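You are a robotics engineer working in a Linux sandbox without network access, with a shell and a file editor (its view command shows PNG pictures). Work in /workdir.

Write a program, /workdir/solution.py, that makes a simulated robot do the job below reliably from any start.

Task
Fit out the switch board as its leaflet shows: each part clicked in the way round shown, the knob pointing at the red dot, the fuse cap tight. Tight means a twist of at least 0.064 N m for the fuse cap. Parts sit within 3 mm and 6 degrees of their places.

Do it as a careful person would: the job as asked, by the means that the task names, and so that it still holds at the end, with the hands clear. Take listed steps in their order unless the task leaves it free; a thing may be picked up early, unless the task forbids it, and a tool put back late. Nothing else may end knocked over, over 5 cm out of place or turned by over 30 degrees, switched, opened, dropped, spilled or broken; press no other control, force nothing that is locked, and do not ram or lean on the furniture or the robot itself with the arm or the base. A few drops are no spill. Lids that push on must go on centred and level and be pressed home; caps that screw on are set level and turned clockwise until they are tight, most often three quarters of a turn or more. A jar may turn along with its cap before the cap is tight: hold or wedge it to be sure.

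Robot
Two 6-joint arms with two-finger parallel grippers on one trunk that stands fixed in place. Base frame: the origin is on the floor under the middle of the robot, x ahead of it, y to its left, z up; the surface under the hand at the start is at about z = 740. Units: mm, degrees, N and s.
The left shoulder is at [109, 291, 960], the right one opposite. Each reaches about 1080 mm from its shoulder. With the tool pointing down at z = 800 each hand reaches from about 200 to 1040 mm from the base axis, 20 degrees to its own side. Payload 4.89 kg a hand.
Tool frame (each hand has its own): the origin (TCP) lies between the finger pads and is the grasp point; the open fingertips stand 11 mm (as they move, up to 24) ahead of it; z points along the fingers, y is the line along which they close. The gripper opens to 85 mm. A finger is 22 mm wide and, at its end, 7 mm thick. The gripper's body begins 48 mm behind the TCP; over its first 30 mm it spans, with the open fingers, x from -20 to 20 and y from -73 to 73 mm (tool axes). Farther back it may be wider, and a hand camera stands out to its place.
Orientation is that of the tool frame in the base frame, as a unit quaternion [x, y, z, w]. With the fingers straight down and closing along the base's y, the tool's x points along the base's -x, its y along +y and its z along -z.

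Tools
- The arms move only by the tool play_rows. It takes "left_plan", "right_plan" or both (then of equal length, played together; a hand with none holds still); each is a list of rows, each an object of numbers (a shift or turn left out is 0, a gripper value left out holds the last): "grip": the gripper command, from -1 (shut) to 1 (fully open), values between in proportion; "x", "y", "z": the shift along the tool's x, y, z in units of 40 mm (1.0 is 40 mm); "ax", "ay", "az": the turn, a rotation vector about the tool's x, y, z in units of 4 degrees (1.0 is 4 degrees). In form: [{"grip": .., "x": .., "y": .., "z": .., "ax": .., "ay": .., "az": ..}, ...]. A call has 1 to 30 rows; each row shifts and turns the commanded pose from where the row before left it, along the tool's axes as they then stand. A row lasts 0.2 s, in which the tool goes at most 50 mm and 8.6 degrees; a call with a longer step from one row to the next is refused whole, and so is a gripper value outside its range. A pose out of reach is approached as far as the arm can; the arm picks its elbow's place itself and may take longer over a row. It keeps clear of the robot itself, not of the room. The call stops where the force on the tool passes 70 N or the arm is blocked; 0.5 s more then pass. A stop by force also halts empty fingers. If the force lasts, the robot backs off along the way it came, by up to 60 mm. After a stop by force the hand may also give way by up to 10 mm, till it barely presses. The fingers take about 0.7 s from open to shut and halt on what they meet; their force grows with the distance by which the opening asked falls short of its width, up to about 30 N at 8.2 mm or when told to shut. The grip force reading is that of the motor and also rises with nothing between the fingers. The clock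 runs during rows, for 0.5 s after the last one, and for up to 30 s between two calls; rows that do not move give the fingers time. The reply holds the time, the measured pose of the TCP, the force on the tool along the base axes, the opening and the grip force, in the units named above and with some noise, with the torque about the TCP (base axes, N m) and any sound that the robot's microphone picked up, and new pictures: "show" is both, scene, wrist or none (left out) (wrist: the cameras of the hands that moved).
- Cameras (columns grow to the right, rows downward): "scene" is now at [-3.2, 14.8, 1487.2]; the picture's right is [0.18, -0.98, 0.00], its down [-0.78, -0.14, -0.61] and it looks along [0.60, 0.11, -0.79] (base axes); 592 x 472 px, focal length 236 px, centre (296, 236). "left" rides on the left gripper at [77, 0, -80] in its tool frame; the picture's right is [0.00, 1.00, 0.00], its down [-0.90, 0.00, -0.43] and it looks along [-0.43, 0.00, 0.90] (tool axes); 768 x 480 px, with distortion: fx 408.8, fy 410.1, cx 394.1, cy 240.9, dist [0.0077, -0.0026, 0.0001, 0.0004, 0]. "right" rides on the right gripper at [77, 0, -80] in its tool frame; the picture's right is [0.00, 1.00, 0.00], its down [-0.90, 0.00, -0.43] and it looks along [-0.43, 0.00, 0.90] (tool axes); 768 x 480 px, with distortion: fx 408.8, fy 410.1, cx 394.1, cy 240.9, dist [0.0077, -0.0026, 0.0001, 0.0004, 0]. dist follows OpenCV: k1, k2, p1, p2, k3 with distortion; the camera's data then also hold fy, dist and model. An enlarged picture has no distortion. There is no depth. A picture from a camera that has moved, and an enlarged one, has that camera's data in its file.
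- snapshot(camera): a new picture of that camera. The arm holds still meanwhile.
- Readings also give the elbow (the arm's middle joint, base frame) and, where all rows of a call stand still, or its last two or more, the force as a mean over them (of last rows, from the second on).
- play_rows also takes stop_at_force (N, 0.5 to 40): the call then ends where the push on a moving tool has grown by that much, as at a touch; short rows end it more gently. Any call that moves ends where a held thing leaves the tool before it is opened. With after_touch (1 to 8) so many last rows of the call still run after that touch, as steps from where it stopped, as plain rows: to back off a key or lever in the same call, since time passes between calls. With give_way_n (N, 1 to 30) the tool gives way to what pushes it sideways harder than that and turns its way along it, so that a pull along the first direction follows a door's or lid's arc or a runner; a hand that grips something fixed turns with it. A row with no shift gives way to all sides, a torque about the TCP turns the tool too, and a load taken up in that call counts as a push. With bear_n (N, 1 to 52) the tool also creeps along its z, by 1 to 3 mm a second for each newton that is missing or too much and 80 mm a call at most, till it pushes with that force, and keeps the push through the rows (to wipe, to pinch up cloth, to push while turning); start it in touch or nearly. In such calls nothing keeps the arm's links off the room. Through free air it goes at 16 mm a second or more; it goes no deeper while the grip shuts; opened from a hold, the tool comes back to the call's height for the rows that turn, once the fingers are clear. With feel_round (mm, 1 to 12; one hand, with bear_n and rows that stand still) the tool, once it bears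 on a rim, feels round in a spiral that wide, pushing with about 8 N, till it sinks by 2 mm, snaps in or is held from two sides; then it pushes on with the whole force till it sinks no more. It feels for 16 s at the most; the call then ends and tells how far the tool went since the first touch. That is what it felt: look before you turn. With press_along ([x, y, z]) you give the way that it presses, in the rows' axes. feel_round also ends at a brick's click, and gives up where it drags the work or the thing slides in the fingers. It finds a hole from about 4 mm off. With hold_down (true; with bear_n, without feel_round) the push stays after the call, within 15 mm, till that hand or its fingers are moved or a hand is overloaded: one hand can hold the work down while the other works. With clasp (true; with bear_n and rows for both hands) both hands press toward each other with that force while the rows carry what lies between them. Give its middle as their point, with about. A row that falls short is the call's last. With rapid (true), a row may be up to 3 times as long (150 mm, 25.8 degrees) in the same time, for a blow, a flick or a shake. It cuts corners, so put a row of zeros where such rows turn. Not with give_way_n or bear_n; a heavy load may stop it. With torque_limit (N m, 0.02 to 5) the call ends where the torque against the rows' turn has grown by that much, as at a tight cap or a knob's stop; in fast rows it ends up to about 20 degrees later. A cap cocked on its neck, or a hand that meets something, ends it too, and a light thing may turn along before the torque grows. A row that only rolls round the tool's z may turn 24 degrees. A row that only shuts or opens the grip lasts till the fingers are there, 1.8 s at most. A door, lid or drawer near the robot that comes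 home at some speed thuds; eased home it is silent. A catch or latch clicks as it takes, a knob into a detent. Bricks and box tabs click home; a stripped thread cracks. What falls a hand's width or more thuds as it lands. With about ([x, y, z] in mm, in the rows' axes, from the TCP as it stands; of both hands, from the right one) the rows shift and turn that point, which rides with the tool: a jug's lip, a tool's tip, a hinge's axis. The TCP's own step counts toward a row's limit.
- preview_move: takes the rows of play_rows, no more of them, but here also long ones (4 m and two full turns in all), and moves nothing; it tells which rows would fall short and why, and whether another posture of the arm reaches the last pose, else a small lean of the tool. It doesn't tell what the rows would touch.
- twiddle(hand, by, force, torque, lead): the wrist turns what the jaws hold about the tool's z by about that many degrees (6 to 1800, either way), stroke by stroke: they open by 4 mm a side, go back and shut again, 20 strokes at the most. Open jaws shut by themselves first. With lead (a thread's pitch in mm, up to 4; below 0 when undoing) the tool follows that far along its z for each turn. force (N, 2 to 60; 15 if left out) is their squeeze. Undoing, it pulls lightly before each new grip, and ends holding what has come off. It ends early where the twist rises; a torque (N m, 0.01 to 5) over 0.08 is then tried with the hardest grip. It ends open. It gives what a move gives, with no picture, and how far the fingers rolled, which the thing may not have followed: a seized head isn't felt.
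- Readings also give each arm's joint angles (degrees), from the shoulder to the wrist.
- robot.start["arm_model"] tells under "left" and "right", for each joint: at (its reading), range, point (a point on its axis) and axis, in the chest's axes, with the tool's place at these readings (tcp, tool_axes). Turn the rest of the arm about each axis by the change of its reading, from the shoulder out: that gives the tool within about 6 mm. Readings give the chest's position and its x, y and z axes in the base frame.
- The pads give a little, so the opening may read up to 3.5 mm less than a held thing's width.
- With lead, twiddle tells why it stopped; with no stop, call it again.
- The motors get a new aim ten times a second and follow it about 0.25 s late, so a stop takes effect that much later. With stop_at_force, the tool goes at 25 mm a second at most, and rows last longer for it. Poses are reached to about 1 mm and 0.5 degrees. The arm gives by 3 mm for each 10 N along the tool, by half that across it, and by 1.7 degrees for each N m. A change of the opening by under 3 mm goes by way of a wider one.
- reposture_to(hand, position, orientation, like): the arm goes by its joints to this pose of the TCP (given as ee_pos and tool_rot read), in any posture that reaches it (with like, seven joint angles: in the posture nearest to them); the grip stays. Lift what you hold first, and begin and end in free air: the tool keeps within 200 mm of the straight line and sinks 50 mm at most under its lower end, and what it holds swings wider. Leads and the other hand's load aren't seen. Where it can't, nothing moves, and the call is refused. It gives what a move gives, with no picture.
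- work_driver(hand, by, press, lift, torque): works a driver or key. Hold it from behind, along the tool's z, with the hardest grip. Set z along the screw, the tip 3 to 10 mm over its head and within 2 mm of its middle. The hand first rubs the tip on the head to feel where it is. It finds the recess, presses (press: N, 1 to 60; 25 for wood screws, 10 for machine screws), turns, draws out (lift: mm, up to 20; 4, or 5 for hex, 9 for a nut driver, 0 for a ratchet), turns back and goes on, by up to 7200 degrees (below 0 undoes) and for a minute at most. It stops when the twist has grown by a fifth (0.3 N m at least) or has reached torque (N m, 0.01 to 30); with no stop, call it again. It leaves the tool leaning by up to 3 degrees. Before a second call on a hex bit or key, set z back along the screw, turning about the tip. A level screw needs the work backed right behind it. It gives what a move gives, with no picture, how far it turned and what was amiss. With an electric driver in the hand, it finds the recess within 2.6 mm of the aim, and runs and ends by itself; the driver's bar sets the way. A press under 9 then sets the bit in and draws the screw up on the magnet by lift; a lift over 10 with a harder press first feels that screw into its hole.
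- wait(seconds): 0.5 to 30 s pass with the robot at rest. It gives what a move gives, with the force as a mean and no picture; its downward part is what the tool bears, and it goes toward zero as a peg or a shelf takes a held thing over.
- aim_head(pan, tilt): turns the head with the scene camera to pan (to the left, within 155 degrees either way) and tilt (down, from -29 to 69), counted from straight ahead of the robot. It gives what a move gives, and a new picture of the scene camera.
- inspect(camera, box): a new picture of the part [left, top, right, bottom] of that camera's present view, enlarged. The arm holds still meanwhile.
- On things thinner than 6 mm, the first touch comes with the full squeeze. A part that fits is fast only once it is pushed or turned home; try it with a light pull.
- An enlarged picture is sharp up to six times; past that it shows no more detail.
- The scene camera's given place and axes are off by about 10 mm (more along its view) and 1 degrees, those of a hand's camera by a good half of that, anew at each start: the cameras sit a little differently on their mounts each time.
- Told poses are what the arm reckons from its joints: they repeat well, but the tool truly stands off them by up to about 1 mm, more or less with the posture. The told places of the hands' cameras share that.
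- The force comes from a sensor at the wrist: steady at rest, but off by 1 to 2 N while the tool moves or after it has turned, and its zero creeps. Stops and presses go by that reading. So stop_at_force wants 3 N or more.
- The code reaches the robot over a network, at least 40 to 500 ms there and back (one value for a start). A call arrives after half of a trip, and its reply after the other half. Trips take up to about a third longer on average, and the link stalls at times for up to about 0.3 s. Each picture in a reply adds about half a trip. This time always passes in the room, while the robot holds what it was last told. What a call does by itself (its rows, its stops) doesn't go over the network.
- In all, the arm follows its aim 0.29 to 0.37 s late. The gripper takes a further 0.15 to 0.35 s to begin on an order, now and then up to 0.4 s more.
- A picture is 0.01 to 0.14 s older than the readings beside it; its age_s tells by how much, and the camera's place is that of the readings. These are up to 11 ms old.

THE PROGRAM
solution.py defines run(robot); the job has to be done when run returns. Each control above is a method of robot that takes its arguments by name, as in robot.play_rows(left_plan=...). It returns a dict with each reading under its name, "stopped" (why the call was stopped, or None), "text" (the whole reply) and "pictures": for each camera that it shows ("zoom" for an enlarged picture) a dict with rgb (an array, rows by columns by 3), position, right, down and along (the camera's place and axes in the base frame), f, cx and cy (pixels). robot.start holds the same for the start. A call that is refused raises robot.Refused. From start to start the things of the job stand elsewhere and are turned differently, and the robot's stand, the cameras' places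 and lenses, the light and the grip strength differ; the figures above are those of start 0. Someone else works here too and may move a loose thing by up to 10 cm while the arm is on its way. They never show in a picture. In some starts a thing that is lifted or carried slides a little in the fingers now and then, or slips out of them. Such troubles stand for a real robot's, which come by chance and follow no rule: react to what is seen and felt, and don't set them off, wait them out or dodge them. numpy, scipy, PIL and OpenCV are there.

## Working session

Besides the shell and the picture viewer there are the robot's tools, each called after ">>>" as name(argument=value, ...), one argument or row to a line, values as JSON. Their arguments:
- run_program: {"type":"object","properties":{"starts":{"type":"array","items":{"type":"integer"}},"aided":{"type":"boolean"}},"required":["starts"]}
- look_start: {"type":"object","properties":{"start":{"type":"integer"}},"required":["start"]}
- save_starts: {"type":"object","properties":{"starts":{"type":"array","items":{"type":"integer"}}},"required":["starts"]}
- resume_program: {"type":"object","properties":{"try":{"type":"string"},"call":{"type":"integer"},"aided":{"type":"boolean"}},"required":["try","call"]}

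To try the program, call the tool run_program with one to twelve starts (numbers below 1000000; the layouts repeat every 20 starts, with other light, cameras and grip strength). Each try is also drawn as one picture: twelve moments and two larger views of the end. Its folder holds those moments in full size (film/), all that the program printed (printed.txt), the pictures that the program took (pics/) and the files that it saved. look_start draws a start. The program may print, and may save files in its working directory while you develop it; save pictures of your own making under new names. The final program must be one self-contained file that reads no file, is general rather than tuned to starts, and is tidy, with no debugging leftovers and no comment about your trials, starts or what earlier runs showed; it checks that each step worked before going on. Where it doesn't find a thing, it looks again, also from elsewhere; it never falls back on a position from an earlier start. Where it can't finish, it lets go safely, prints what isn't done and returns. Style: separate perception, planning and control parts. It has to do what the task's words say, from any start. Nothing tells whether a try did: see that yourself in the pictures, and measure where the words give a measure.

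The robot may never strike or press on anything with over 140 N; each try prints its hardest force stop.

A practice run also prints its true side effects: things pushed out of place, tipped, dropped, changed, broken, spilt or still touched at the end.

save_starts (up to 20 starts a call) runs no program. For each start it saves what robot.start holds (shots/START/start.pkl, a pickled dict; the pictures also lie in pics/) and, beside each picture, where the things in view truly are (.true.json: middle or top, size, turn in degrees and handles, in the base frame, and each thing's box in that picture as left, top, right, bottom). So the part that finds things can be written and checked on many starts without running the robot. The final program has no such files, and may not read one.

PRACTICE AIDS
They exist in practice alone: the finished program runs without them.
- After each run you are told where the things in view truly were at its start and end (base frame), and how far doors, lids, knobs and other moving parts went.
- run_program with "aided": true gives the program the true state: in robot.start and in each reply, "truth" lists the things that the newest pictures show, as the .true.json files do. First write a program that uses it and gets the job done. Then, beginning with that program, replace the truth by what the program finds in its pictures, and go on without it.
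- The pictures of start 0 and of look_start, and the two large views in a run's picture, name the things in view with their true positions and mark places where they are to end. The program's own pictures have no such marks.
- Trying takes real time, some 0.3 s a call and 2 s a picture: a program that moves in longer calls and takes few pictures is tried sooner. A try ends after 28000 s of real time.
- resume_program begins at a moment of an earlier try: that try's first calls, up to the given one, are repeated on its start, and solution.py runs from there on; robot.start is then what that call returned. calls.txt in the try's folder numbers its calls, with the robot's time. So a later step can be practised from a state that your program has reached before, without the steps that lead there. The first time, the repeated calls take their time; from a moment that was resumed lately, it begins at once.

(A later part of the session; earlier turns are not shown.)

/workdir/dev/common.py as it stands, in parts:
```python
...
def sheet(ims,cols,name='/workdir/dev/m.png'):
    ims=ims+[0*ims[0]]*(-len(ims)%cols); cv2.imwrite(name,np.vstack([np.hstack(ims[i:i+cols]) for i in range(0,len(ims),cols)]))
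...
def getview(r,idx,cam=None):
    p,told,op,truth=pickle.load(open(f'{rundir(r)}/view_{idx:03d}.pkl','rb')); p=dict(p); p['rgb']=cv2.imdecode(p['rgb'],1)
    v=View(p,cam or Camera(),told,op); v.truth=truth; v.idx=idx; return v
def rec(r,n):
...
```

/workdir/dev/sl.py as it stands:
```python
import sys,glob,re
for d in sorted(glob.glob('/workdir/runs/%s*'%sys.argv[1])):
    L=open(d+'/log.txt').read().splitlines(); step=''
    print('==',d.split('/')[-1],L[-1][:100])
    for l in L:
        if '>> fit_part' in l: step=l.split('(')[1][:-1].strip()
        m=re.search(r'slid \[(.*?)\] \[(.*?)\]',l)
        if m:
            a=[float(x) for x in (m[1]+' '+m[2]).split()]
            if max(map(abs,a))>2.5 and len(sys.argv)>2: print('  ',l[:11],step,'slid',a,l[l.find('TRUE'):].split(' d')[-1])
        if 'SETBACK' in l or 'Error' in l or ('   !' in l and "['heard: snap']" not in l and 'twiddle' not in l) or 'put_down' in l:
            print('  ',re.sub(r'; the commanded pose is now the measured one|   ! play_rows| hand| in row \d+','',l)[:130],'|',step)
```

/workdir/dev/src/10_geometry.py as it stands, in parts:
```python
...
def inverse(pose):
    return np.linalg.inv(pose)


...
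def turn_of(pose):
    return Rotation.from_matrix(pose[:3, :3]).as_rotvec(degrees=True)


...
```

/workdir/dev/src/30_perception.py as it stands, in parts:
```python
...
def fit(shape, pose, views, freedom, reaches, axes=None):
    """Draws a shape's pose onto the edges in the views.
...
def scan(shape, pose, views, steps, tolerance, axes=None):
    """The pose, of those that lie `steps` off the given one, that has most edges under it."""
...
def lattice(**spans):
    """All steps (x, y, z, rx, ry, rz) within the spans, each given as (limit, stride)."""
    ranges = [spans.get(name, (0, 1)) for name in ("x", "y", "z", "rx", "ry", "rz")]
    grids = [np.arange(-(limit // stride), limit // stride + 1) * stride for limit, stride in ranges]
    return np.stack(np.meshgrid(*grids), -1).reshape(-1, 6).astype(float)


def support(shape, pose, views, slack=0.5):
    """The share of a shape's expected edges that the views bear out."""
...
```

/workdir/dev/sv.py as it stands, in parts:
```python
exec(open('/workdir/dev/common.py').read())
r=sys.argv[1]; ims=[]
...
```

>>> run_program(
  starts=[20,22,23,24,25,27,29,30],
  aided=true,
)

```text
start 20: the program ran to its end; ended at 567 s after 299 calls; force stops 0; side effects: sb fuse cap is still touched; picture: runs/018_start20/film.png
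truly, at the start (base frame, mm): mounting panel middle [549.0, 69.0, 768.0], turned 174.0 degrees; white fuse middle [533.0, -225.0, 760.0], turned -90.0 degrees; light switch middle [569.0, 417.0, 762.0], turned -11.0 degrees; light switch middle [540.0, 313.0, 762.0], turned -90.0 degrees; light switch middle [735.0, 386.0, 762.0], turned 146.0 degrees; light switch middle [710.0, 238.0, 762.0], turned 107.0 degrees; fan regulator middle [425.0, 458.0, 760.0], turned 179.0 degrees; fuse holder middle [593.0, 253.0, 763.0], turned -78.0 degrees; indicator lamp middle [402.0, 224.0, 757.0], turned 73.0 degrees; power switch middle [600.0, 309.0, 762.0], turned -15.0 degrees; socket module middle [717.0, 489.0, 756.0], turned -84.0 degrees; blank module middle [383.0, 313.0, 756.0], turned 165.0 degrees; fuse cap middle [530.0, -336.0, 753.0], turned -171.0 degrees; face plate middle [706.0, -277.0, 760.0], turned -84.0 degrees; regulator knob middle [428.0, -148.0, 747.0], turned -143.0 degrees; white parts tray middle [628.0, 340.0, 747.0], turned -90.0 degrees
truly, at the end (base frame, mm): mounting panel middle [550.0, 66.0, 768.0], turned 173.0 degrees; white fuse middle [610.0, 95.0, 808.0], turned -39.0 degrees; light switch middle [579.0, 27.0, 793.0], turned 173.0 degrees; light switch middle [602.0, 26.0, 793.0], turned 173.0 degrees; light switch middle [557.0, 30.0, 793.0], turned 173.0 degrees; light switch middle [535.0, 32.0, 793.0], turned 173.0 degrees; fan regulator middle [501.0, 37.0, 795.0], turned 173.0 degrees; fuse holder middle [610.0, 95.0, 797.0], turned 173.0 degrees; indicator lamp middle [587.0, 97.0, 792.0], turned -7.0 degrees; power switch middle [565.0, 99.0, 793.0], turned 174.0 degrees; socket module middle [532.0, 104.0, 791.0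], turned 174.0 degrees; blank module middle [498.0, 107.0, 791.0], turned 173.0 degrees; fuse cap middle [610.0, 94.0, 836.0], turned -139.0 degrees; face plate middle [550.0, 66.0, 801.0], turned -7.0 degrees; regulator knob middle [428.0, -148.0, 747.0], turned -143.0 degrees; white parts tray middle [628.0, 340.0, 747.0], turned -90.0 degrees
CRASH     try: r=f(*a,**k)
           ~^^^^^^^^
  File "solution.py", line 1608, in put_down
    self.go(arm, shift(z=18) @ place)
                 ~~~~~~~~~~~~^~~~~~~
ValueError: matmul: Input operand 1 does not have enough dimensions (has 0, gufunc core with signature (n?,k),(k,m?)->(n?,m?) requires 1)

start 22: the program ran to its end; ended at 568 s after 296 calls; force stops 0; side effects: sb fuse cap is still touched; picture: runs/018_start22/film.png
truly, at the start (base frame, mm): mounting panel middle [629.0, 22.0, 768.0], turned -178.0 degrees; white fuse middle [520.0, -230.0, 760.0], turned -91.0 degrees; light switch middle [421.0, 457.0, 758.0], turned -70.0 degrees; light switch middle [557.0, 311.0, 762.0], turned -90.0 degrees; light switch middle [647.0, 366.0, 762.0], turned -20.0 degrees; light switch middle [624.0, 260.0, 762.0], turned -90.0 degrees; fan regulator middle [516.0, 494.0, 760.0], turned -70.0 degrees; fuse holder middle [359.0, 233.0, 759.0], turned 102.0 degrees; indicator lamp middle [641.0, 527.0, 757.0], turned -82.0 degrees; power switch middle [624.0, 313.0, 762.0], turned -90.0 degrees; socket module middle [707.0, 177.0, 756.0], turned 19.0 degrees; blank module middle [558.0, 176.0, 756.0], turned -65.0 degrees; fuse cap middle [501.0, -268.0, 753.0], turned 158.0 degrees; face plate middle [697.0, -295.0, 760.0], turned 2.0 degrees; regulator knob middle [505.0, -135.0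, 751.0], turned -17.0 degrees; white parts tray middle [615.0, -232.0, 749.0], turned -91.0 degrees
truly, at the end (base frame, mm): mounting panel middle [629.0, 22.0, 768.0], turned -178.0 degrees; white fuse middle [684.0, 60.0, 806.0], turned -77.0 degrees; light switch middle [619.0, -13.0, 793.0], turned -178.0 degrees; light switch middle [641.0, -13.0, 793.0], turned -178.0 degrees; light switch middle [664.0, -11.0, 793.0], turned -178.0 degrees; light switch middle [686.0, -11.0, 793.0], turned -178.0 degrees; fan regulator middle [585.0, -14.0, 795.0], turned -178.0 degrees; fuse holder middle [684.0, 59.0, 795.0], turned -178.0 degrees; indicator lamp middle [661.0, 59.0, 792.0], turned 2.0 degrees; power switch middle [639.0, 57.0, 793.0], turned -178.0 degrees; socket module middle [605.0, 56.0, 791.0], turned -178.0 degrees; blank module middle [571.0, 55.0, 791.0], turned 3.0 degrees; fuse cap middle [684.0, 61.0, 838.0], turned -179.0 degrees; face plate middle [629.0, 22.0, 801.0], turned 2.0 degrees; regulator knob middle [505.0, -135.0, 751.0], turned -17.0 degrees; switch board leaflet middle [893.0, 72.0, 873.0], turned -90.0 degrees
CRASH     try: r=f(*a,**k)
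           ~^^^^^^^^
  File "solution.py", line 1608, in put_down
    self.go(arm, shift(z=18) @ place)
                 ~~~~~~~~~~~~^~~~~~~
ValueError: matmul: Input operand 1 does not have enough dimensions (has 0, gufunc core with signature (n?,k),(k,m?)->(n?,m?) requires 1)

start 23: the program ran to its end; ended at 516 s after 304 calls; force stops 0; side effects: sb fuse cap is still touched; picture: runs/018_start23/film.png
truly, at the start (base frame, mm): mounting panel middle [705.0, 11.0, 768.0], turned -90.0 degrees; white fuse middle [579.0, -285.0, 760.0], turned -84.0 degrees; light switch middle [654.0, 447.0, 758.0], turned 135.0 degrees; light switch middle [571.0, 260.0, 762.0], turned -76.0 degrees; light switch middle [674.0, 317.0, 762.0], turned -90.0 degrees; light switch middle [668.0, 193.0, 762.0], turned -112.0 degrees; fan regulator middle [918.0, 296.0, 760.0], turned -49.0 degrees; fuse holder middle [574.0, 325.0, 763.0], turned -173.0 degrees; indicator lamp middle [411.0, 366.0, 757.0], turned -163.0 degrees; power switch middle [684.0, 243.0, 762.0], turned 114.0 degrees; socket module middle [551.0, -38.0, 756.0], turned 74.0 degrees; blank module middle [511.0, 269.0, 756.0], turned -4.0 degrees; fuse cap middle [552.0, -340.0, 753.0], turned 53.0 degrees; face plate middle [743.0, -327.0, 760.0], turned 160.0 degrees; regulator knob middle [483.0, -237.0, 747.0], turned -54.0 degrees; white parts tray middle [678.0, 290.0, 747.0], turned -90.0 degrees
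truly, at the end (base frame, mm): mounting panel middle [703.0, 12.0, 768.0], turned -89.0 degrees; white fuse middle [668.0, 68.0, 808.0], turned -58.0 degrees; light switch middle [739.0, 1.0, 793.0], turned -89.0 degrees; light switch middle [738.0, 46.0, 793.0], turned -89.0 degrees; light switch middle [738.0, 24.0, 793.0], turned -89.0 degrees; light switch middle [737.0, 69.0, 793.0], turned -89.0 degrees; fan regulator middle [739.0, -33.0, 795.0], turned -89.0 degrees; fuse holder middle [667.0, 68.0, 797.0], turned -89.0 degrees; indicator lamp middle [668.0, 45.0, 792.0], turned 91.0 degrees; power switch middle [668.0, 22.0, 793.0], turned -89.0 degrees; socket module middle [668.0, -11.0, 791.0], turned -89.0 degrees; blank module middle [669.0, -45.0, 791.0], turned -89.0 degrees; fuse cap middle [671.0, 68.0, 836.0], turned 76.0 degrees; face plate middle [703.0, 12.0, 801.0], turned 91.0 degrees; regulator knob middle [483.0, -237.0, 747.0], turned -54.0 degrees; white parts tray middle [678.0, 290.0, 747.0], turned -90.0 degrees
CRASH     try: r=f(*a,**k)
           ~^^^^^^^^
  File "solution.py", line 1608, in put_down
    self.go(arm, shift(z=18) @ place)
                 ~~~~~~~~~~~~^~~~~~~
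ValueError: matmul: Input operand 1 does not have enough dimensions (has 0, gufunc core with signature (n?,k),(k,m?)->(n?,m?) requires 1)

start 24: the program ran to its end; ended at 696 s after 352 calls; force stops 0; side effects: sb fuse cap is still touched; picture: runs/018_start24/film.png
truly, at the start (base frame, mm): mounting panel middle [764.0, -45.0, 768.0], turned -85.0 degrees; white fuse middle [633.0, -325.0, 760.0], turned -90.0 degrees; light switch middle [604.0, 314.0, 762.0], turned -5.0 degrees; light switch middle [530.0, 221.0, 758.0], turned -82.0 degrees; light switch middle [724.0, 267.0, 762.0], turned -90.0 degrees; light switch middle [705.0, 159.0, 762.0], turned -108.0 degrees; fan regulator middle [526.0, 124.0, 760.0], turned 79.0 degrees; fuse holder middle [820.0, 150.0, 763.0], turned 112.0 degrees; indicator lamp middle [919.0, 215.0, 757.0], turned 51.0 degrees; power switch middle [748.0, 222.0, 762.0], turned -78.0 degrees; socket module middle [591.0, 55.0, 756.0], turned -76.0 degrees; blank module middle [637.0, 202.0, 760.0], turned 74.0 degrees; fuse cap middle [544.0, -430.0, 749.0], turned -92.0 degrees; face plate middle [768.0, -325.0, 760.0], turned -90.0 degrees; regulator knob middle [539.0, -186.0, 747.0], turned -100.0 degrees; white parts tray middle [728.0, -325.0, 749.0], turned -90.0 degrees
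truly, at the end (base frame, mm): mounting panel middle [763.0, -44.0, 768.0], turned -85.0 degrees; white fuse middle [723.0, 9.0, 809.0], turned -71.0 degrees; light switch middle [799.0, -53.0, 793.0], turned -85.0 degrees; light switch middle [795.0, -8.0, 793.0], turned -85.0 degrees; light switch middle [797.0, -30.0, 793.0], turned -85.0 degrees; light switch middle [793.0, 15.0, 793.0], turned -85.0 degrees; fan regulator middle [801.0, -86.0, 795.0], turned -85.0 degrees; fuse holder middle [723.0, 9.0, 798.0], turned -85.0 degrees; indicator lamp middle [725.0, -14.0, 792.0], turned 95.0 degrees; power switch middle [727.0, -36.0, 793.0], turned -85.0 degrees; socket module middle [730.0, -70.0, 791.0], turned -85.0 degrees; blank module middle [733.0, -103.0, 791.0], turned 95.0 degrees; fuse cap middle [723.0, 11.0, 837.0], turned -53.0 degrees; face plate middle [763.0, -44.0, 801.0], turned -85.0 degrees; regulator knob middle [539.0, -186.0, 747.0], turned -100.0 degrees; white parts tray middle [728.0, 240.0, 747.0], turned -90.0 degrees
CRASH     try: r=f(*a,**k)
           ~^^^^^^^^
  File "solution.py", line 1608, in put_down
    self.go(arm, shift(z=18) @ place)
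                 ~~~~~~~~~~~~^~~~~~~
ValueError: matmul: Input operand 1 does not have enough dimensions (has 0, gufunc core with signature (n?,k),(k,m?)->(n?,m?) requires 1)

start 25: the program ran to its end; ended at 840 s after 415 calls; force stops 0; side effects: none; picture: runs/018_start25/film.png
truly, at the start (base frame, mm): mounting panel middle [694.0, 26.0, 768.0], turned -179.0 degrees; white fuse middle [583.0, -275.0, 760.0], turned -90.0 degrees; light switch middle [606.0, 358.0, 762.0], turned 107.0 degrees; light switch middle [590.0, 263.0, 762.0], turned -90.0 degrees; light switch middle [670.0, 281.0, 762.0], turned 98.0 degrees; light switch middle [713.0, 201.0, 762.0], turned 47.0 degrees; fan regulator middle [899.0, 289.0, 760.0], turned 16.0 degrees; fuse holder middle [457.0, 354.0, 759.0], turned 157.0 degrees; indicator lamp middle [522.0, 471.0, 757.0], turned -163.0 degrees; power switch middle [784.0, 263.0, 762.0], turned 145.0 degrees; socket module middle [481.0, 174.0, 756.0], turned -68.0 degrees; blank module middle [687.0, 343.0, 760.0], turned 25.0 degrees; fuse cap middle [477.0, -282.0, 749.0], turned 24.0 degrees; face plate middle [716.0, -301.0, 760.0], turned -111.0 degrees; regulator knob middle [541.0, -118.0, 747.0], turned -5.0 degrees; white parts tray middle [678.0, 290.0, 747.0], turned -90.0 degrees
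truly, at the end (base frame, mm): mounting panel middle [694.0, 26.0, 768.0], turned -179.0 degrees; light switch middle [684.0, -9.0, 793.0], turned -179.0 degrees; light switch middle [729.0, -9.0, 793.0], turned -179.0 degrees; light switch middle [751.0, -8.0, 793.0], turned -179.0 degrees; light switch middle [706.0, -9.0, 793.0], turned -179.0 degrees; fan regulator middle [650.0, -10.0, 795.0], turned -179.0 degrees; indicator lamp middle [727.0, 62.0, 792.0], turned -178.0 degrees; power switch middle [705.0, 61.0, 793.0], turned -178.0 degrees; socket module middle [671.0, 61.0, 791.0], turned -179.0 degrees; blank module middle [637.0, 60.0, 791.0], turned 1.0 degrees; face plate middle [694.0, 26.0, 801.0], turned -179.0 degrees; regulator knob middle [541.0, -118.0, 747.0], turned -5.0 degrees; yellow cloth middle [619.0, -551.0, 759.0], its own corners [[715.0, -625.0, 741.0], [671.0, -531.0, 741.0], [505.0, -461.0, 741.0], [644.0, -547.0, 787.0]], 27% lying open; green duster middle [598.0, 554.0, 753.0], its own corners [[552.0, 494.0, 746.0], [565.0, 502.0, 753.0], [539.0, 519.0, 747.0], [595.0, 487.0, 753.0]], 29% lying open; white parts tray middle [678.0, 290.0, 747.0], turned -90.0 degrees; white parts tray middle [678.0, -275.0, 749.0], turned -90.0 degrees
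not done: 12 no fuse cap is to be found

start 27: the program ran to its end; ended at 41 s after 28 calls; force stops 0; side effects: none; picture: runs/018_start27/film.png
truly, at the start (base frame, mm): mounting panel middle [724.0, 70.0, 768.0], turned -92.0 degrees; white fuse middle [633.0, -225.0, 760.0], turned -90.0 degrees; light switch middle [695.0, 385.0, 762.0], turned 4.0 degrees; light switch middle [618.0, 327.0, 762.0], turned 102.0 degrees; light switch middle [805.0, 352.0, 762.0], turned 66.0 degrees; light switch middle [724.0, 260.0, 762.0], turned -90.0 degrees; fan regulator middle [532.0, 165.0, 760.0], turned 53.0 degrees; fuse holder middle [464.0, 311.0, 759.0], turned -15.0 degrees; indicator lamp middle [803.0, 534.0, 757.0], turned 34.0 degrees; power switch middle [711.0, 306.0, 762.0], turned 126.0 degrees; socket module middle [841.0, 264.0, 760.0], turned 90.0 degrees; blank module middle [780.0, 419.0, 760.0], turned -126.0 degrees; fuse cap middle [545.0, -318.0, 749.0], turned -56.0 degrees; face plate middle [802.0, -281.0, 760.0], turned -24.0 degrees; regulator knob middle [527.0, -115.0, 747.0], turned -42.0 degrees; white parts tray middle [728.0, 340.0, 747.0], turned -90.0 degrees
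truly, at the end (base frame, mm): mounting panel middle [724.0, 70.0, 768.0], turned -92.0 degrees; white fuse middle [633.0, -225.0, 760.0], turned -90.0 degrees; light switch middle [695.0, 385.0, 762.0], turned 4.0 degrees; light switch middle [618.0, 327.0, 762.0], turned 102.0 degrees; light switch middle [805.0, 352.0, 762.0], turned 66.0 degrees; light switch middle [724.0, 260.0, 762.0], turned -90.0 degrees; fan regulator middle [532.0, 165.0, 760.0], turned 53.0 degrees; fuse holder middle [464.0, 311.0, 759.0], turned -15.0 degrees; indicator lamp middle [803.0, 534.0, 757.0], turned 34.0 degrees; power switch middle [711.0, 306.0, 762.0], turned 126.0 degrees; socket module middle [841.0, 264.0, 760.0], turned 90.0 degrees; blank module middle [780.0, 419.0, 760.0], turned -126.0 degrees; fuse cap middle [545.0, -318.0, 749.0], turned -56.0 degrees; face plate middle [802.0, -281.0, 760.0], turned -24.0 degrees; regulator knob middle [527.0, -115.0, 747.0], turned -42.0 degrees; switch board leaflet middle [982.0, 87.0, 873.0], turned -90.0 degrees
not done: 0 the mounting panel is not to be seen

start 29: the program ran to its end; ended at 407 s after 172 calls; force stops 0; side effects: none; picture: runs/018_start29/film.png
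truly, at the start (base frame, mm): mounting panel middle [634.0, -88.0, 768.0], turned -89.0 degrees; white fuse middle [502.0, -397.0, 760.0], turned -97.0 degrees; light switch middle [362.0, 195.0, 758.0], turned 134.0 degrees; light switch middle [428.0, 139.0, 758.0], turned 29.0 degrees; light switch middle [624.0, 217.0, 762.0], turned -90.0 degrees; light switch middle [600.0, 120.0, 762.0], turned 103.0 degrees; fan regulator middle [710.0, 235.0, 764.0], turned -90.0 degrees; fuse holder middle [427.0, 0.0, 759.0], turned -104.0 degrees; indicator lamp middle [662.0, 149.0, 761.0], turned 12.0 degrees; power switch middle [590.0, 169.0, 762.0], turned 110.0 degrees; socket module middle [860.0, 282.0, 756.0], turned -4.0 degrees; blank module middle [679.0, 386.0, 756.0], turned 41.0 degrees; fuse cap middle [479.0, -492.0, 753.0], turned 173.0 degrees; face plate middle [636.0, -413.0, 760.0], turned -97.0 degrees; regulator knob middle [421.0, -207.0, 747.0], turned 6.0 degrees; white parts tray middle [628.0, 190.0, 747.0], turned -90.0 degrees
truly, at the end (base frame, mm): mounting panel middle [634.0, -88.0, 768.0], turned -89.0 degrees; white fuse middle [502.0, -397.0, 760.0], turned -97.0 degrees; light switch middle [668.0, -31.0, 793.0], turned -89.0 degrees; light switch middle [669.0, -76.0, 793.0], turned -90.0 degrees; light switch middle [624.0, 217.0, 762.0], turned -90.0 degrees; light switch middle [668.0, -54.0, 793.0], turned -89.0 degrees; fan regulator middle [710.0, 235.0, 764.0], turned -90.0 degrees; fuse holder middle [427.0, 0.0, 759.0], turned -104.0 degrees; indicator lamp middle [662.0, 149.0, 761.0], turned 12.0 degrees; power switch middle [590.0, 169.0, 762.0], turned 110.0 degrees; socket module middle [860.0, 282.0, 756.0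], turned -4.0 degrees; blank module middle [679.0, 386.0, 756.0], turned 41.0 degrees; fuse cap middle [485.0, -498.0, 753.0], turned 174.0 degrees; face plate middle [636.0, -413.0, 760.0], turned -97.0 degrees; regulator knob middle [421.0, -207.0, 747.0], turned 6.0 degrees; yellow cloth middle [568.0, -652.0, 759.0], its own corners [[665.0, -726.0, 741.0], [621.0, -631.0, 741.0], [455.0, -561.0, 741.0], [594.0, -648.0, 787.0]], 27% lying open
not done: 3 no light switch is to be found

start 30: the program ran to its end; ended at 755 s after 338 calls; force stops 0; side effects: none; picture: runs/018_start30/film.png
truly, at the start (base frame, mm): mounting panel middle [778.0, 73.0, 768.0], turned -91.0 degrees; white fuse middle [685.0, -228.0, 760.0], turned -90.0 degrees; light switch middle [677.0, 421.0, 762.0], turned -168.0 degrees; light switch middle [687.0, 345.0, 762.0], turned 10.0 degrees; light switch middle [774.0, 367.0, 762.0], turned -90.0 degrees; light switch middle [774.0, 260.0, 762.0], turned -90.0 degrees; fan regulator middle [954.0, 387.0, 760.0], turned -117.0 degrees; fuse holder middle [711.0, 280.0, 763.0], turned -41.0 degrees; indicator lamp middle [514.0, 236.0, 757.0], turned -12.0 degrees; power switch middle [774.0, 313.0, 762.0], turned -90.0 degrees; socket module middle [862.0, 405.0, 760.0], turned 81.0 degrees; blank module middle [800.0, 434.0, 760.0], turned 75.0 degrees; fuse cap middle [506.0, -253.0, 749.0], turned 127.0 degrees; face plate middle [820.0, -228.0, 760.0], turned -90.0 degrees; regulator knob middle [536.0, -79.0, 747.0], turned 153.0 degrees; white parts tray middle [778.0, 340.0, 747.0], turned -90.0 degrees
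truly, at the end (base frame, mm): mounting panel middle [778.0, 73.0, 768.0], turned -91.0 degrees; white fuse middle [685.0, -228.0, 760.0], turned -90.0 degrees; light switch middle [813.0, 61.0, 793.0], turned -91.0 degrees; light switch middle [813.0, 83.0, 793.0], turned -90.0 degrees; light switch middle [814.0, 106.0, 793.0], turned -91.0 degrees; light switch middle [814.0, 128.0, 793.0], turned -91.0 degrees; fan regulator middle [812.0, 27.0, 795.0], turned -91.0 degrees; fuse holder middle [743.0, 129.0, 794.0], turned -91.0 degrees; indicator lamp middle [744.0, 107.0, 792.0], turned -91.0 degrees; power switch middle [743.0, 84.0, 793.0], turned -90.0 degrees; socket module middle [743.0, 50.0, 791.0], turned -91.0 degrees; blank module middle [743.0, 17.0, 791.0], turned 89.0 degrees; fuse cap middle [506.0, -253.0, 749.0], turned 127.0 degrees; regulator knob middle [536.0, -79.0, 747.0], turned 153.0 degrees; yellow cloth middle [718.0, -502.0, 759.0], its own corners [[815.0, -576.0, 741.0], [771.0, -481.0, 741.0], [605.0, -411.0, 741.0], [744.0, -498.0, 787.0]], 27% lying open
not done: 10 the left arm finds no way
```

```bash
cd /workdir; python3 dev/sl.py 018 s
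```

```text
== 018_start20  299  567.3 END 12 11 0 cpu 59
     67  151.0 light switch slid [-1.2, -0.4, 6.4, 0.1, 0.2, 0.2] [-0.5  0.1 -1.4] y175.0 t0 
    122  250.6 fan regulator slid [-0.3, 0.3, 4.0, -0.0, 0.7, 0.2] [ 0.2  0.9 -1. ] y174.0 t1 
    203  402.0 SETBACK the fingers cannot get at the fan regulator | socket module
    237  471.0 face plate slid [1.0, -0.5, 5.1, -1.0, 0.1, -0.1] [-1.4  0.  -3.4] y-6.0 t1 
    299  567.3 SETBACK the fuse cap does not go in | fuse cap
    299  567.3 >> put_down ( R None) | fuse cap
       self.put_down(arm, place) | fuse cap
     File "solution.py", line 1608, in put_down | fuse cap
   ValueError: matmul: Input operand 1 does not have enough dimensions (has 0, gufunc core with signature (n?,k),(k,m?)->(n?,m?) requ | fuse cap
== 018_start22  296  567.7 END 12 11 0 cpu 53
     62  134.3 SETBACK the fingers shut to 0.0 mm on the light switch | light switch
    169  345.0 fuse holder slid [-0.1, -0.7, 6.4, 0.3, 0.5, 0.2] [-0.5 -2.3 -1.1] y-178.0 t1 
    241  481.3 face plate slid [1.2, -0.2, 3.8, -0.2, 0.2, -0.0] [-1.6 -0.2 -1.5] y2.0 t0 
    296  567.7 SETBACK the fuse cap does not go in | fuse cap
    296  567.7 >> put_down ( R None) | fuse cap
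       self.put_down(arm, place) | fuse cap
     File "solution.py", line 1608, in put_down | fuse cap
   ValueError: matmul: Input operand 1 does not have enough dimensions (has 0, gufunc core with signature (n?,k),(k,m?)->(n?,m?) requ | fuse cap
== 018_start23  304  515.6 END 12 11 0 cpu 45
    184  319.6 power switch slid [-0.3, 0.6, 5.4, 0.2, 0.5, -0.1] [ 0.  -1.4 -1.4] y-90.0 t0 
    214  369.7 SETBACK the socket module is not where it was seen | socket module
    285  495.4 fuse cap slid [1.4, -0.1, -3.7, -0.1, -0.6, -0.1] [-1.4 -1.7  2.1] y80.0 t1 
    304  515.6 SETBACK the fuse cap does not go in | fuse cap
    304  515.6 >> put_down ( R None) | fuse cap
       self.put_down(arm, place) | fuse cap
     File "solution.py", line 1608, in put_down | fuse cap
   ValueError: matmul: Input operand 1 does not have enough dimensions (has 0, gufunc core with signature (n?,k),(k,m?)->(n?,m?) requ | fuse cap
== 018_start24  352  696.0 END 12 11 0 cpu 109
    317  636.6 SETBACK the fuse cap is not where it was seen | fuse cap
    352  696.0 SETBACK the fuse cap does not go in | fuse cap
    352  696.0 >> put_down ( R None) | fuse cap
       self.put_down(arm, place) | fuse cap
     File "solution.py", line 1608, in put_down | fuse cap
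   ValueError: matmul: Input operand 1 does not have enough dimensions (has 0, gufunc core with signature (n?,k),(k,m?)->(n?,m?) requ | fuse cap
== 018_start25  415  839.6 END 12 11 0 cpu 67
    267  528.4 fuse cap slid [1.1, -0.5, -2.9, -0.1, -0.6, -0.1] [-1.4 -0.   1. ] y57.0 t0 
    287  611.2  ['stopped (right): the torque grew by the amount asked'] | fuse cap
    301  640.3  ['stopped (right): the torque grew by the amount asked'] | fuse cap
    315  670.6  ['stopped (right): the torque grew by the amount asked'] | fuse cap
    329  700.0  ['stopped (right): the torque grew by the amount asked'] | fuse cap
    333  705.3 SETBACK the fuse cap does not get tight | fuse cap
    361  747.2 SETBACK no fuse cap is to be found | fuse cap
    388  793.7 SETBACK no fuse cap is to be found | fuse cap
    415  839.6 SETBACK no fuse cap is to be found | fuse cap
== 018_start27   28   40.9 END 0 0 0 cpu 5
     28   40.9 SETBACK the mounting panel is not to be seen | 
== 018_start29  172  406.3 END 3 3 0 cpu 163
     76  163.7 SETBACK the fingers cannot get at the blank module | light switch
    125  255.6 SETBACK no light switch is to be found | light switch
    134  323.8  ["right out of reach, approached as far as the arm can: row 13 (row 13: the arm would meet the robot's body; short by | light switch
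    135  325.0  ["right out of reach, approached as far as the arm can: row 2 (row 2: the arm would meet the robot's body; short by 2 | light switch
    136  326.1  ["right out of reach, approached as far as the arm can: row 2 (row 2: the arm would meet the robot's body; short by 2 | light switch
    136  326.1 SETBACK the right arm finds no way | light switch
    146  362.1 SETBACK the fingers shut to 0.0 mm on the blank module | light switch
    172  406.3 SETBACK no light switch is to be found | light switch
== 018_start30  338  754.5 END 10 10 0 cpu 70
     60  151.8 SETBACK the light switch is not where it was seen | light switch
     94  229.1 light switch slid [0.5, -0.2, 3.9, 0.3, 0.6, -0.1] [ 0.4  0.6 -0.4] y-90.0 t0 
    186  424.4 power switch slid [-0.4, -0.6, 3.7, 0.3, 0.3, -0.1] [ 0.  -0.3 -0.2] y-90.0 t0 
    264  598.2 face plate slid [0.1, -0.3, 2.6, 0.1, 0.5, 0.2] [ 0.7 -0.9 -1.1] y-90.0 t0 
    274  618.7 SETBACK the face plate does not sit in its place | face plate
    302  672.0 SETBACK no face plate is to be found | face plate
    330  742.4  ['left out of reach, approached as far as the arm can: row 16 (row 16: the arm would meet the other arm; short by 19. | face plate
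    331  743.8  ['left out of reach, approached as far as the arm can: row 1 (row 1: the arm would meet the other arm; short by 25.0  | face plate
    332  745.1  ['left out of reach, approached as far as the arm can: row 1 (row 1: the arm would meet the other arm; short by 28.0  | face plate
    332  745.1 SETBACK the left arm finds no way | face plate
    336  751.8  ['left out of reach, approached as far as the arm can: row 3 (row 3: the arm would meet the other arm; short by 11.0  | face plate
    337  753.1  ['left out of reach, approached as far as the arm can: row 1 (row 1: the arm would meet the other arm; short by 11.0  | face plate
    338  754.5  ['left out of reach, approached as far as the arm can: row 1 (row 1: the arm would meet the other arm; short by 11.0  | face plate
    338  754.5 SETBACK the left arm finds no way | face plate
```

```bash
cd /workdir && cat > dev/lg.sh <<'P'
#!/bin/bash
# lg.sh run from to [width]
awk -v a=$2 -v b=$3 '$1>=a && $1<=b' /workdir/runs/$1/log.txt | sed -E 's/ +/ /g; s/(track #[0-9]+) \(<[^>]*>/\1/; s/(find_in_hand #[0-9]+) \(<[^>]*>/\1/; s/(identify #[0-9]+) \( \[\[[^]]*\][^]]*\]/\1/; s/plan \( <[^>]*>[^)]*\)/plan/; s/mounting panel/P/g; s/; the commanded pose is now the measured one//' | cut -c1-${4:-190}
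P
chmod +x dev/lg.sh; dev/lg.sh 018_start22 232 290; echo; dev/lg.sh 018_start25 262 304
```

```text
 232 461.5 press_home ( L socket module) -> 0.08 
 232 461.5 >> fit_part ( face plate)
 232 461.5 plan -> (T(c3.2 s-1 w23.6 o35.6 [[ 698.1 -294.2 781.3] y1.8 t1.6] [[627.4 20.5 843.4] y1.7 t0.0]) True) 
 235 471.2 track #39 (v51) (20 20 6 5 5 20)) -> <face plate [ 696.6 -294.6 753.7] y1.9 t1.0 s0.77> TRUE face plate d[-0.3 0.4 -1.8] y2.0 t1 
 235 471.2 plan -> (T(c2.8 s-1 w23.6 o35.6 [[ 697.1 -294.7 781.1] y1.9 t1.0] [[627.4 20.5 843.4] y1.7 t0.0]) True) 
 237 475.0 feel (R [[ 697.1 -294.7 781.1] y1.9 t1.0] 5) -> False at [-0.1 -0.1 -0.5] [-0.1 0. 0.1] F[0.0, -0.2, 0.1] 
 238 476.4 grasp (R <face plate [-0.1 0. 26.9] y0.0 t180.0 s1.00> 23.60) -> None 23.7 
 241 481.3 find_in_hand #40 v52) -> <face plate [ 1.1 -0.2 30.7] y-0.0 t179.7 s0.80> slid [ 1.2 -0.2 3.8] [-0.2 0.2 -0. ] TRUE face plate d[-1.6 -0.2 -1.5] y2.0 t0 
 241 481.3 track #41 (v52 v52)) -> <P [628.2 22. 740. ] y-178.2 t0.0 s0.83> TRUE P d[-0.8 0. 10. ] y-178.0 t0 
 241 481.3 aim ( R face plate) -> [[629.3 22.3 827.7] y1.8 t0.3] 
 244 486.6 feel (R [[629.3 22.3 824.7] y1.8 t0.3] 6) -> True at [-0.4 0.1 10.9] [0.1 0.1 0.1] F[0.6, 0.1, -0.9] 
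 249 496.3 ! play_rows ['heard: snap']
 249 496.3 feel (R [[628.2 22. 822.3] y1.8 t0.0] 15) -> True at [-0. -0.2 7.6] [-0.2 0.1 -0. ] F[0.5, 0.3, 1.0] 
 250 497.8 press_home ( R face plate) -> 0.13 
 250 497.8 >> fit_part ( fuse)
 250 497.8 plan -> (T(c0.0 s-1 w6.2 o18.2 [[ 520.5 -229.1 784.1] y-16.5 t0.0] [[683.3 58.8 848.1] y1.8 t0.0]) True) 
 252 501.8 identify #42 (v53)) -> <fuse [ 519.2 -229.6 744. ] y-93.6 t0.0 s0.66> TRUE white fuse d[-0.8 0.4 -0. ] y-91.0 t0 
 252 501.8 plan -> (T(c0.1 s-1 w6.2 o18.2 [[ 519.2 -229.6 784.1] y-3.6 t0.0] [[683.3 58.8 848.1] y1.8 t0.0]) True) 
 254 505.8 feel (R [[ 519.2 -229.6 784.1] y-3.6 t0.0] 5) -> False at [-0.4 0.3 -0.1] [-0.2 0.1 -0.1] F[-0.2, -0.5, 0.0] 
 255 507.5 grasp (R <fuse [-0.5 0. 40. ] y90.0 t180.0 s1.00> 6.20) -> None 6.4 
 259 512.6 find_in_hand #43 v55) -> <fuse [ 0. -0.7 39.9] y-270.0 t178.9 s0.77> slid [ 0.2 -0.5 -0.1] [0.4 1. 0. ] TRUE white fuse d[-1.2 -0.4 0.6] y-86.0 t0 
 259 512.6 track #44 (v54 v55)) -> <P [628.4 22.3 740. ] y-178.1 t0.0 s0.69> TRUE P d[-0.6 0.3 10. ] y-178.0 t0 
 259 512.6 aim ( R fuse) -> [[682.8 59.5 828.9] y1.9 t1.1] 
 262 518.7 feel (R [[682.8 59.5 825.9] y1.9 t1.1] 6) -> True at [-0.3 -0.1 11.2] [ 0. 0.1 -0.1] F[0.0, 0.0, 0.3] 
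 267 527.0 feel (R [[683.5 59.1 842.3] y1.9 t0.0] 5) -> False at [0.6 0.5 2.3] [ 0.2 0.1 -0.2] F[0.0, 0.0, 4.3] 
 268 528.4 press_home ( R fuse) -> -0.20 
 268 528.4 >> fit_part ( fuse cap)
 268 528.4 plan -> (T(c1.0 s-1 w18.5 o30.5 [[ 501.1 -266.2 769.6] y18.9 t0.0] [[683.5 59.1 837.3] y46.9 t0.0]) True) cpu1.1
 270 533.6 identify #45 (v56)) -> <fuse cap [ 500. -267.5 744. ] y9.5 t0.0 s0.60> TRUE fuse cap d[-1. 0.5 0.1] y158.0 t0 
 270 533.6 plan -> (T(c1.0 s-1 w18.5 o30.5 [[ 500. -267.5 769.6] y9.5 t0.0] [[683.5 59.1 837.3] y31.9 t0.0]) True) 
 272 538.3 feel (R [[ 500. -267.5 769.6] y9.5 t0.0] 5) -> False at [0.1 0. 0.2] [ 0.3 0. -0.3] F[0.3, 0.1, -0.3] 
 273 540.0 grasp (R <fuse cap [ 0.1 0. 25.8] y0.0 t180.0 s1.00> 18.50) -> None 18.4 
 277 545.3 find_in_hand #46 v58) -> <fuse cap [ 1.2 -0.2 24. ] y-0.0 t179.0 s0.85> slid [ 1.3 -0.2 -1.8] [-0. -1. -0.] TRUE fuse cap d[-1.1 -0.7 1.3] y-179.0 t0 
 277 545.3 track #47 (v57 v58)) -> <P [627.8 21.9 739.9] y-178.1 t0.0 s0.67> TRUE P d[-1.2 -0.2 12.4] y-178.0 t0 
 277 545.3 aim ( R fuse cap) -> [[684.1 59.7 834.1] y31.9 t1.0] 
 280 550.0 feel (R [[684.1 59.7 831.1] y31.9 t1.0] 6) -> True at [-0.1 -0.4 5.4] [-0.1 -0. 0.1] F[-0.4, -0.6, 1.0] 
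 281 551.7 feel (R [[684.1 59.7 831.1] y31.9 t1.0] 10) -> True at [-0.2 -0.3 5.4] [-0.1 -0. 0.1] F[-0.3, -0.7, 0.2] 
 284 552.9 find_in_hand #48 v60) -> <fuse cap [ 0.7 -0.3 24.4] y-0.1 t179.1 s0.86> slid [-0.5 -0.1 0.4] [-0. 0.1 -0. ] TRUE fuse cap d[-1.4 -1.1 1.3] y180.0 t1 
 284 552.9 track #49 (v59 v60)) -> <P [627.5 22.3 739.9] y-177.9 t0.0 s0.68> TRUE P d[-1.5 0.3 12.4] y-178.0 t0 
 284 552.9 aim ( R fuse cap) -> [[683.2 60.1 834.5] y32.0 t0.9] 
 287 557.5 feel (R [[683.2 60.1 831.5] y32.0 t0.9] 6) -> True at [ 0.5 -0.4 8.5] [-0.1 0.1 -0.1] F[-0.5, -0.1, 0.6] 
 288 559.0 feel (R [[683.2 60.1 831.5] y32.0 t0.9] 10) -> True at [ 0.6 -0.3 7.4] [-0.1 0.1 -0.1] F[0.1, -0.7, -2.0] 

 262 521.2 feel (R [[ 476.5 -281.6 765.6] y-42.7 t0.0] 5) -> False at [ 0.9 -0.4 0.2] [-0.3 -0. -0.4] F[0.1, -0.1, 0.1] 
 263 522.9 grasp (R <fuse cap [ 0.9 0. 25.8] y-45.0 t180.0 s1.00> 18.50) -> None 18.9 
 267 528.4 find_in_hand #44 v54) -> <fuse cap [ 1.9 -0.5 22.9] y-45.1 t179.4 s0.81> slid [ 1.1 -0.5 -2.9] [-0.1 -0.6 -0.1] TRUE fuse cap d[-1.4 -0. 1. ] y57.0 t0 
 267 528.4 track #45 (v53 v54)) -> <P [693. 26.6 739.9] y-179.2 t0.0 s0.66> TRUE P d[-1. 0.6 12.4] y-179.0 t0 
 267 528.4 aim ( R fuse cap) -> [[751. 62.4 832.9] y-14.3 t0.6] 
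 270 533.4 feel (R [[751. 62.4 829.9] y-14.3 t0.6] 6) -> True at [-0.3 -0. 4.5] [-0.2 0.1 -0.2] F[-0.4, 0.1, 1.0] 
 275 540.8 feel (R [[748.8 62.4 849.6] y-14.2 t0.0] 5) -> True at [-0.1 0.2 2.9] [-0.1 0.1 0.2] F[-0.5, 0.0, 0.4] 
 276 542.0 press_home ( R fuse cap) -> 0.44 
 281 603.0 ! twiddle ['fingers rolled: 519.0', 'strokes: 7', 'stopped: the twist at the wrist rose to the torque asked for']
 286 609.8 twist (R) -> -0.08 
 287 611.2 ! play_rows ['stopped in row 3 (right hand): the torque grew by the amount asked']
 290 614.9 twist (R) -> -0.07 
 295 632.2 ! twiddle ['fingers rolled: 1.0', 'strokes: 2', 'stopped: the twist at the wrist rose to the torque asked for']
 300 638.9 twist (R) -> -0.01 
 301 640.3 ! play_rows ['stopped in row 3 (right hand): the torque grew by the amount asked']
 304 643.9 twist (R) -> -0.08 
```

```bash
cd /workdir && dev/lg.sh 018_start27 0 30; echo; dev/lg.sh 018_start29 39 39 1500 | tail -3 | cut -c1-1300; dev/lg.sh 018_start29 72 77;  dev/lg.sh 018_start29 98 104;  echo; dev/lg.sh 018_start30 255 275; echo; dev/lg.sh 018_start22 57 62
```

```text
 28 40.9 calibrate #1 ( (v11 v12 v13) <P [720.3 64.1 740. ] y-92.2 t0.0 s0.49>) -> None [0. 0. 0.] [0. 0. 0.] lev 0.0 
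 28 40.9 SETBACK the P is not to be seen
 28 40.9 END 0 0 0 cpu 5

 39 67.1 find_parts #6 -> None (<face plate [ 635. -413.5 754.6] y83.4 t0.7 s0.63> <regulator knob [ 420. -207.4 740. ] y6.4 t0.0 s0.92> <blank module [677. 388.6 740. ] y41.6 t0.0 s0.59> <fuse cap [ 478.6 -491.8 744. ] y-5.9 t0.0 s0.57> <indicator lamp [664.8 147.6 744. ] y13.1 t0.0 s0.56> <fuse holder [426. 0.6 740. ] y-103.6 t0.0 s0.55> <light switch [365.3 195.3 740. ] y-224.5 t0.0 s0.55> <socket module [860.7 283.8 740. ] y-3.5 t0.0 s0.53> <light switch [602.4 121.7 744. ] y-255.9 t0.0 s0.51> <blank module [627. 216.3 776. ] y89.4 t180.0 s0.44> <fan regulator [710.9 238.6 744. ] y-89.1 t0.0 s0.40> <light switch [430.9 139.1 740. ] y25.3 t0.0 s0.38> <power switch [595.1 168.3 744. ] y-246.2 t0.0 s0.33> <fuse [ 500.8 -397.1 744. ] y-96.6 t0.0 s0.55>) cpu29.8
 39 67.1 >> fit_part ( light switch)
 39 67.1 plan -> (T(c0.7 s1 w45.0 o57.0 [[365.3 195.3 778.9] y-44.5 t0.0] [[667.1 -31.6 831.4] y90.6 t0.0]) True) 
 75 162.4 ! play_rows ['heard: snap']
 75 162.4 feel (L [[668.9 -53.8 823.8] y-88.5 t0.0] 22) -> False at [1.8 0.7 9.5] [-0.2 -0.3 0.2] F[1.7, 4.3, 18.1] 
 76 163.7 press_home ( L light switch) -> -1.49 
 76 163.7 >> fit_part ( light switch)
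 76 163.7 SETBACK the fingers cannot get at the blank module
 76 163.7 >> recover ()
 100 220.7 ! play_rows ['heard: snap']
 100 220.7 feel (L [[669. -76. 823.8] y-88.5 t0.0] 22) -> True at [ 0.7 -0.6 9.7] [-0. -0.2 -0.2] F[1.8, -0.5, 1.2] 
 101 222.0 press_home ( L light switch) -> -1.30 
 101 222.0 >> fit_part ( light switch)
 101 222.0 plan -> (T(c0.8 s1 w45.0 o57.0 [[677. 388.6 778.9] y41.6 t0.0] [[669.6 -98.5 831.4] y-88.5 t0.0]) True) 
 103 227.2 identify #17 (v29)) -> <blank module [680.3 386. 740. ] y41.7 t0.0 s0.86> TRUE blank module d[ 1.3 -0. -0. ] y41.0 t0 

 255 576.6 press_home ( L socket module) -> -0.10 
 255 576.6 >> fit_part ( face plate)
 255 576.6 plan -> (T(c1.2 s-1 w23.6 o35.6 [[ 821.2 -227.9 776. ] y89.8 t0.6] [[778.1 73.5 837.3] y89.6 t0.0]) True) 
 258 585.8 track #40 (v61) (20 20 6 5 5 20)) -> <face plate [ 820.6 -229. 754.8] y89.8 t0.3 s0.80> TRUE face plate d[ 0.6 -1. -0.7] y-90.0 t0 
 258 585.8 plan -> (T(c0.1 s-1 w23.6 o35.6 [[ 820.6 -229.1 776.3] y89.8 t0.3] [[778.1 73.5 837.3] y89.6 t0.0]) True) 
 260 590.9 feel (R [[ 820.6 -229.1 776.3] y89.8 t0.3] 5) -> False at [-0.6 0.1 0.4] [ 0. -0. -0.2] F[-0.1, 0.0, 0.5] 
 261 592.8 grasp (R <face plate [ 0.1 0. 21.9] y0.0 t180.0 s1.00> 23.60) -> None 23.7 
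 264 598.2 find_in_hand #41 v62) -> <face plate [ 0.2 -0.3 24.5] y0.2 t179.5 s0.79> slid [ 0.1 -0.3 2.6] [0.1 0.5 0.2] TRUE face plate d[ 0.7 -0.9 -1.1] y-90.0 t0 
 264 598.2 track #42 (v62 v62)) -> <P [778.5 72.6 739.9] y-91.0 t0.0 s0.87> TRUE P d[ 0.5 -0.4 9.9] y-91.0 t0 
 264 598.2 aim ( R face plate) -> [[778.2 72.6 821.4] y89.2 t0.6] 
 267 604.4 feel (R [[778.2 72.6 818.4] y89.2 t0.6] 6) -> True at [-0.3 0.2 14.4] [ 0.3 0. -0.2] F[-0.8, 0.0, -0.3] 
 272 614.7 feel (R [[778.5 72.6 822.2] y89.0 t0.0] 15) -> True at [ 0.3 -0.2 13.8] [-0.2 -0.2 0.1] F[-0.4, 0.4, 0.8] 
 273 617.2 feel (R [[778.5 72.6 818.4] y89.0 t0.0] 22.50) -> True at [ 0.3 -0.2 17.6] [-0.1 -0.1 0.1] F[0.1, -0.3, 2.4] 
 274 618.7 press_home ( R face plate) -> 6.31 
 274 618.7 SETBACK the face plate does not sit in its place
 274 618.7 >> recover ()

 57 124.6 press_home ( R light switch) -> -1.58 
 57 124.6 >> fit_part ( light switch)
 57 124.6 plan -> (T(c1.3 s-1 w45.0 o51.0 [[555.8 310.3 782.9] y89.8 t0.0] [[663.4 -11.7 831.4] y1.9 t0.0]) True) 
 59 128.6 identify #10 (v20)) -> <light switch [557. 310.9 744. ] y-90.2 t0.0 s1.05> TRUE light switch d[ 0. -0.1 -0. ] y-90.0 t0 
 59 128.6 plan -> (T(c1.2 s-1 w45.0 o51.0 [[557. 310.9 782.9] y89.8 t0.0] [[663.4 -11.7 831.4] y1.9 t0.0]) True) 
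 61 132.5 feel (R [[557. 310.9 782.9] y89.8 t0.0] 5) -> False at [0.1 0.4 0.1] [ 0.2 -0.2 0.2] F[0.0, 0.0, -0.4] 
 62 134.3 SETBACK the fingers shut to 0.0 mm on the light switch
 62 134.3 >> recover ()
```

```bash
cd /workdir && cat > /tmp/a.py <<'P'
exec(open('/workdir/dev/common.py').read())
ims=[]
for r,ids in (('018_start27',(11,12,13)),('018_start29',(7,8,29)),('018_start30',(62,63,64))):
  for i in ids:
    v=getview(r,i); im=cv2.resize(np.uint8(v.image)[:,:,::-1],(640,400),interpolation=cv2.INTER_AREA); cv2.putText(im,f'{r} {i} faint {v.faint:.1f}',(4,18),0,.6,(255,0,0),2); ims.append(im)
sheet(ims,3)
cam,views,panel=rec('018_start27',1)
shape=panel.kind.shape
for view in views:
    pose = scan(shape, panel.pose, [view], lattice(x=(20, 2), y=(20, 2), z=(8, 4), rz=(3, 1.5)), 2)
    p2 = fit(shape, pose, [view], (20, 20, 20, 3, 3, 5), (3, 2, 1, 0.6, 0.6))
    print(pose[:3,3],p2[:3,3],turn_of(p2@inverse(panel.pose)),support(shape,p2,[view]))
P
python3 /tmp/a.py; grep -h calibrate runs/018*/log.txt | sed -E 's/.*-> <mounting panel//' | awk 'NR%2==0'
```

```text
[722.28  70.1  748.  ] [723.33  71.22 756.42] [ 0.47 -0.31  0.59] 0.9311121657165877
[722.28  72.1  748.  ] [724.63  72.6  747.48] [ 0.49 -2.08  0.74] 0.509378169191506
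[724.28  70.1  748.  ] [723.07  70.16 753.24] [-0.83  1.4   0.37] 0.595509653858455
 [549.   68.9 740. ] y-185.9 t0.0 s1.00> [-0.2  1.4 -5.8] [ 0.1 -0.5  0.3] lev -0.0 
 [549.1  68.3 740. ] y-185.3 t0.0 s1.00> [ 4.4 -0.2 -8.6] [0.2 0.2 0.1] lev -0.0 
 [627.8  20.4 740. ] y-178.2 t0.0 s1.00> [ 1.3  5.2 -2.2] [-0.4 -0.4 -0.4] lev -0.3 
 [628.5  22.1 740. ] y-178.1 t0.0 s1.00> [ 1.3  5.2 -4.4] [-0.3  0.   0.1] lev -0.3 
 [704.7  11.3 740. ] y-89.5 t0.0 s1.00> [-6.  -7.6 -6.9] [-0.4 -0.1  0. ] lev 0.1 
 [704.3  11.1 740. ] y-89.5 t0.0 s1.00> [ 2.   0.5 -9.5] [0.3 0.3 0.1] lev -0.0 
 [763.7 -45.8 740. ] y-84.6 t0.0 s1.00> [ 3.4 -4.9  2.2] [-0.   0.  -0.7] lev 0.5 
 [764.  -45.2 740. ] y-85.7 t0.0 s1.00> [ 2.2  2.1 -3.4] [ 0.1  0.4 -0.1] lev -0.4 
 [694.1  26.3 740. ] y-178.4 t0.0 s1.00> [ 5.6 -3.1 -7.5] [ 0.1 -0.2 -0.4] lev 0.4 
 [693.6  25.9 740. ] y-179.1 t0.0 s1.00> [ 0.5  1.1 -6.6] [-0.2  0.1  0.5] lev -0.5 
 [634.6 -87.7 740. ] y-88.6 t0.0 s1.00> [-0.3 -2.3 -1.8] [-0.2  0.3 -0.7] lev 0.0 
 [632.7 -88.2 740. ] y-89.3 t0.0 s1.00> [-2.7  1.1 -6.3] [0.5 0.1 0.1] lev 0.0 
 [778.1  73.3 740. ] y-90.2 t0.0 s1.00> [ 0.6 -3.4 -4.8] [-0.6  0.6 -0.3] lev 0.0 
 [778.6  72.7 740. ] y-90.9 t0.0 s1.00> [-1.1 -1.1 -7.9] [-0.4  0.4 -0.1] lev 0.0 
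```

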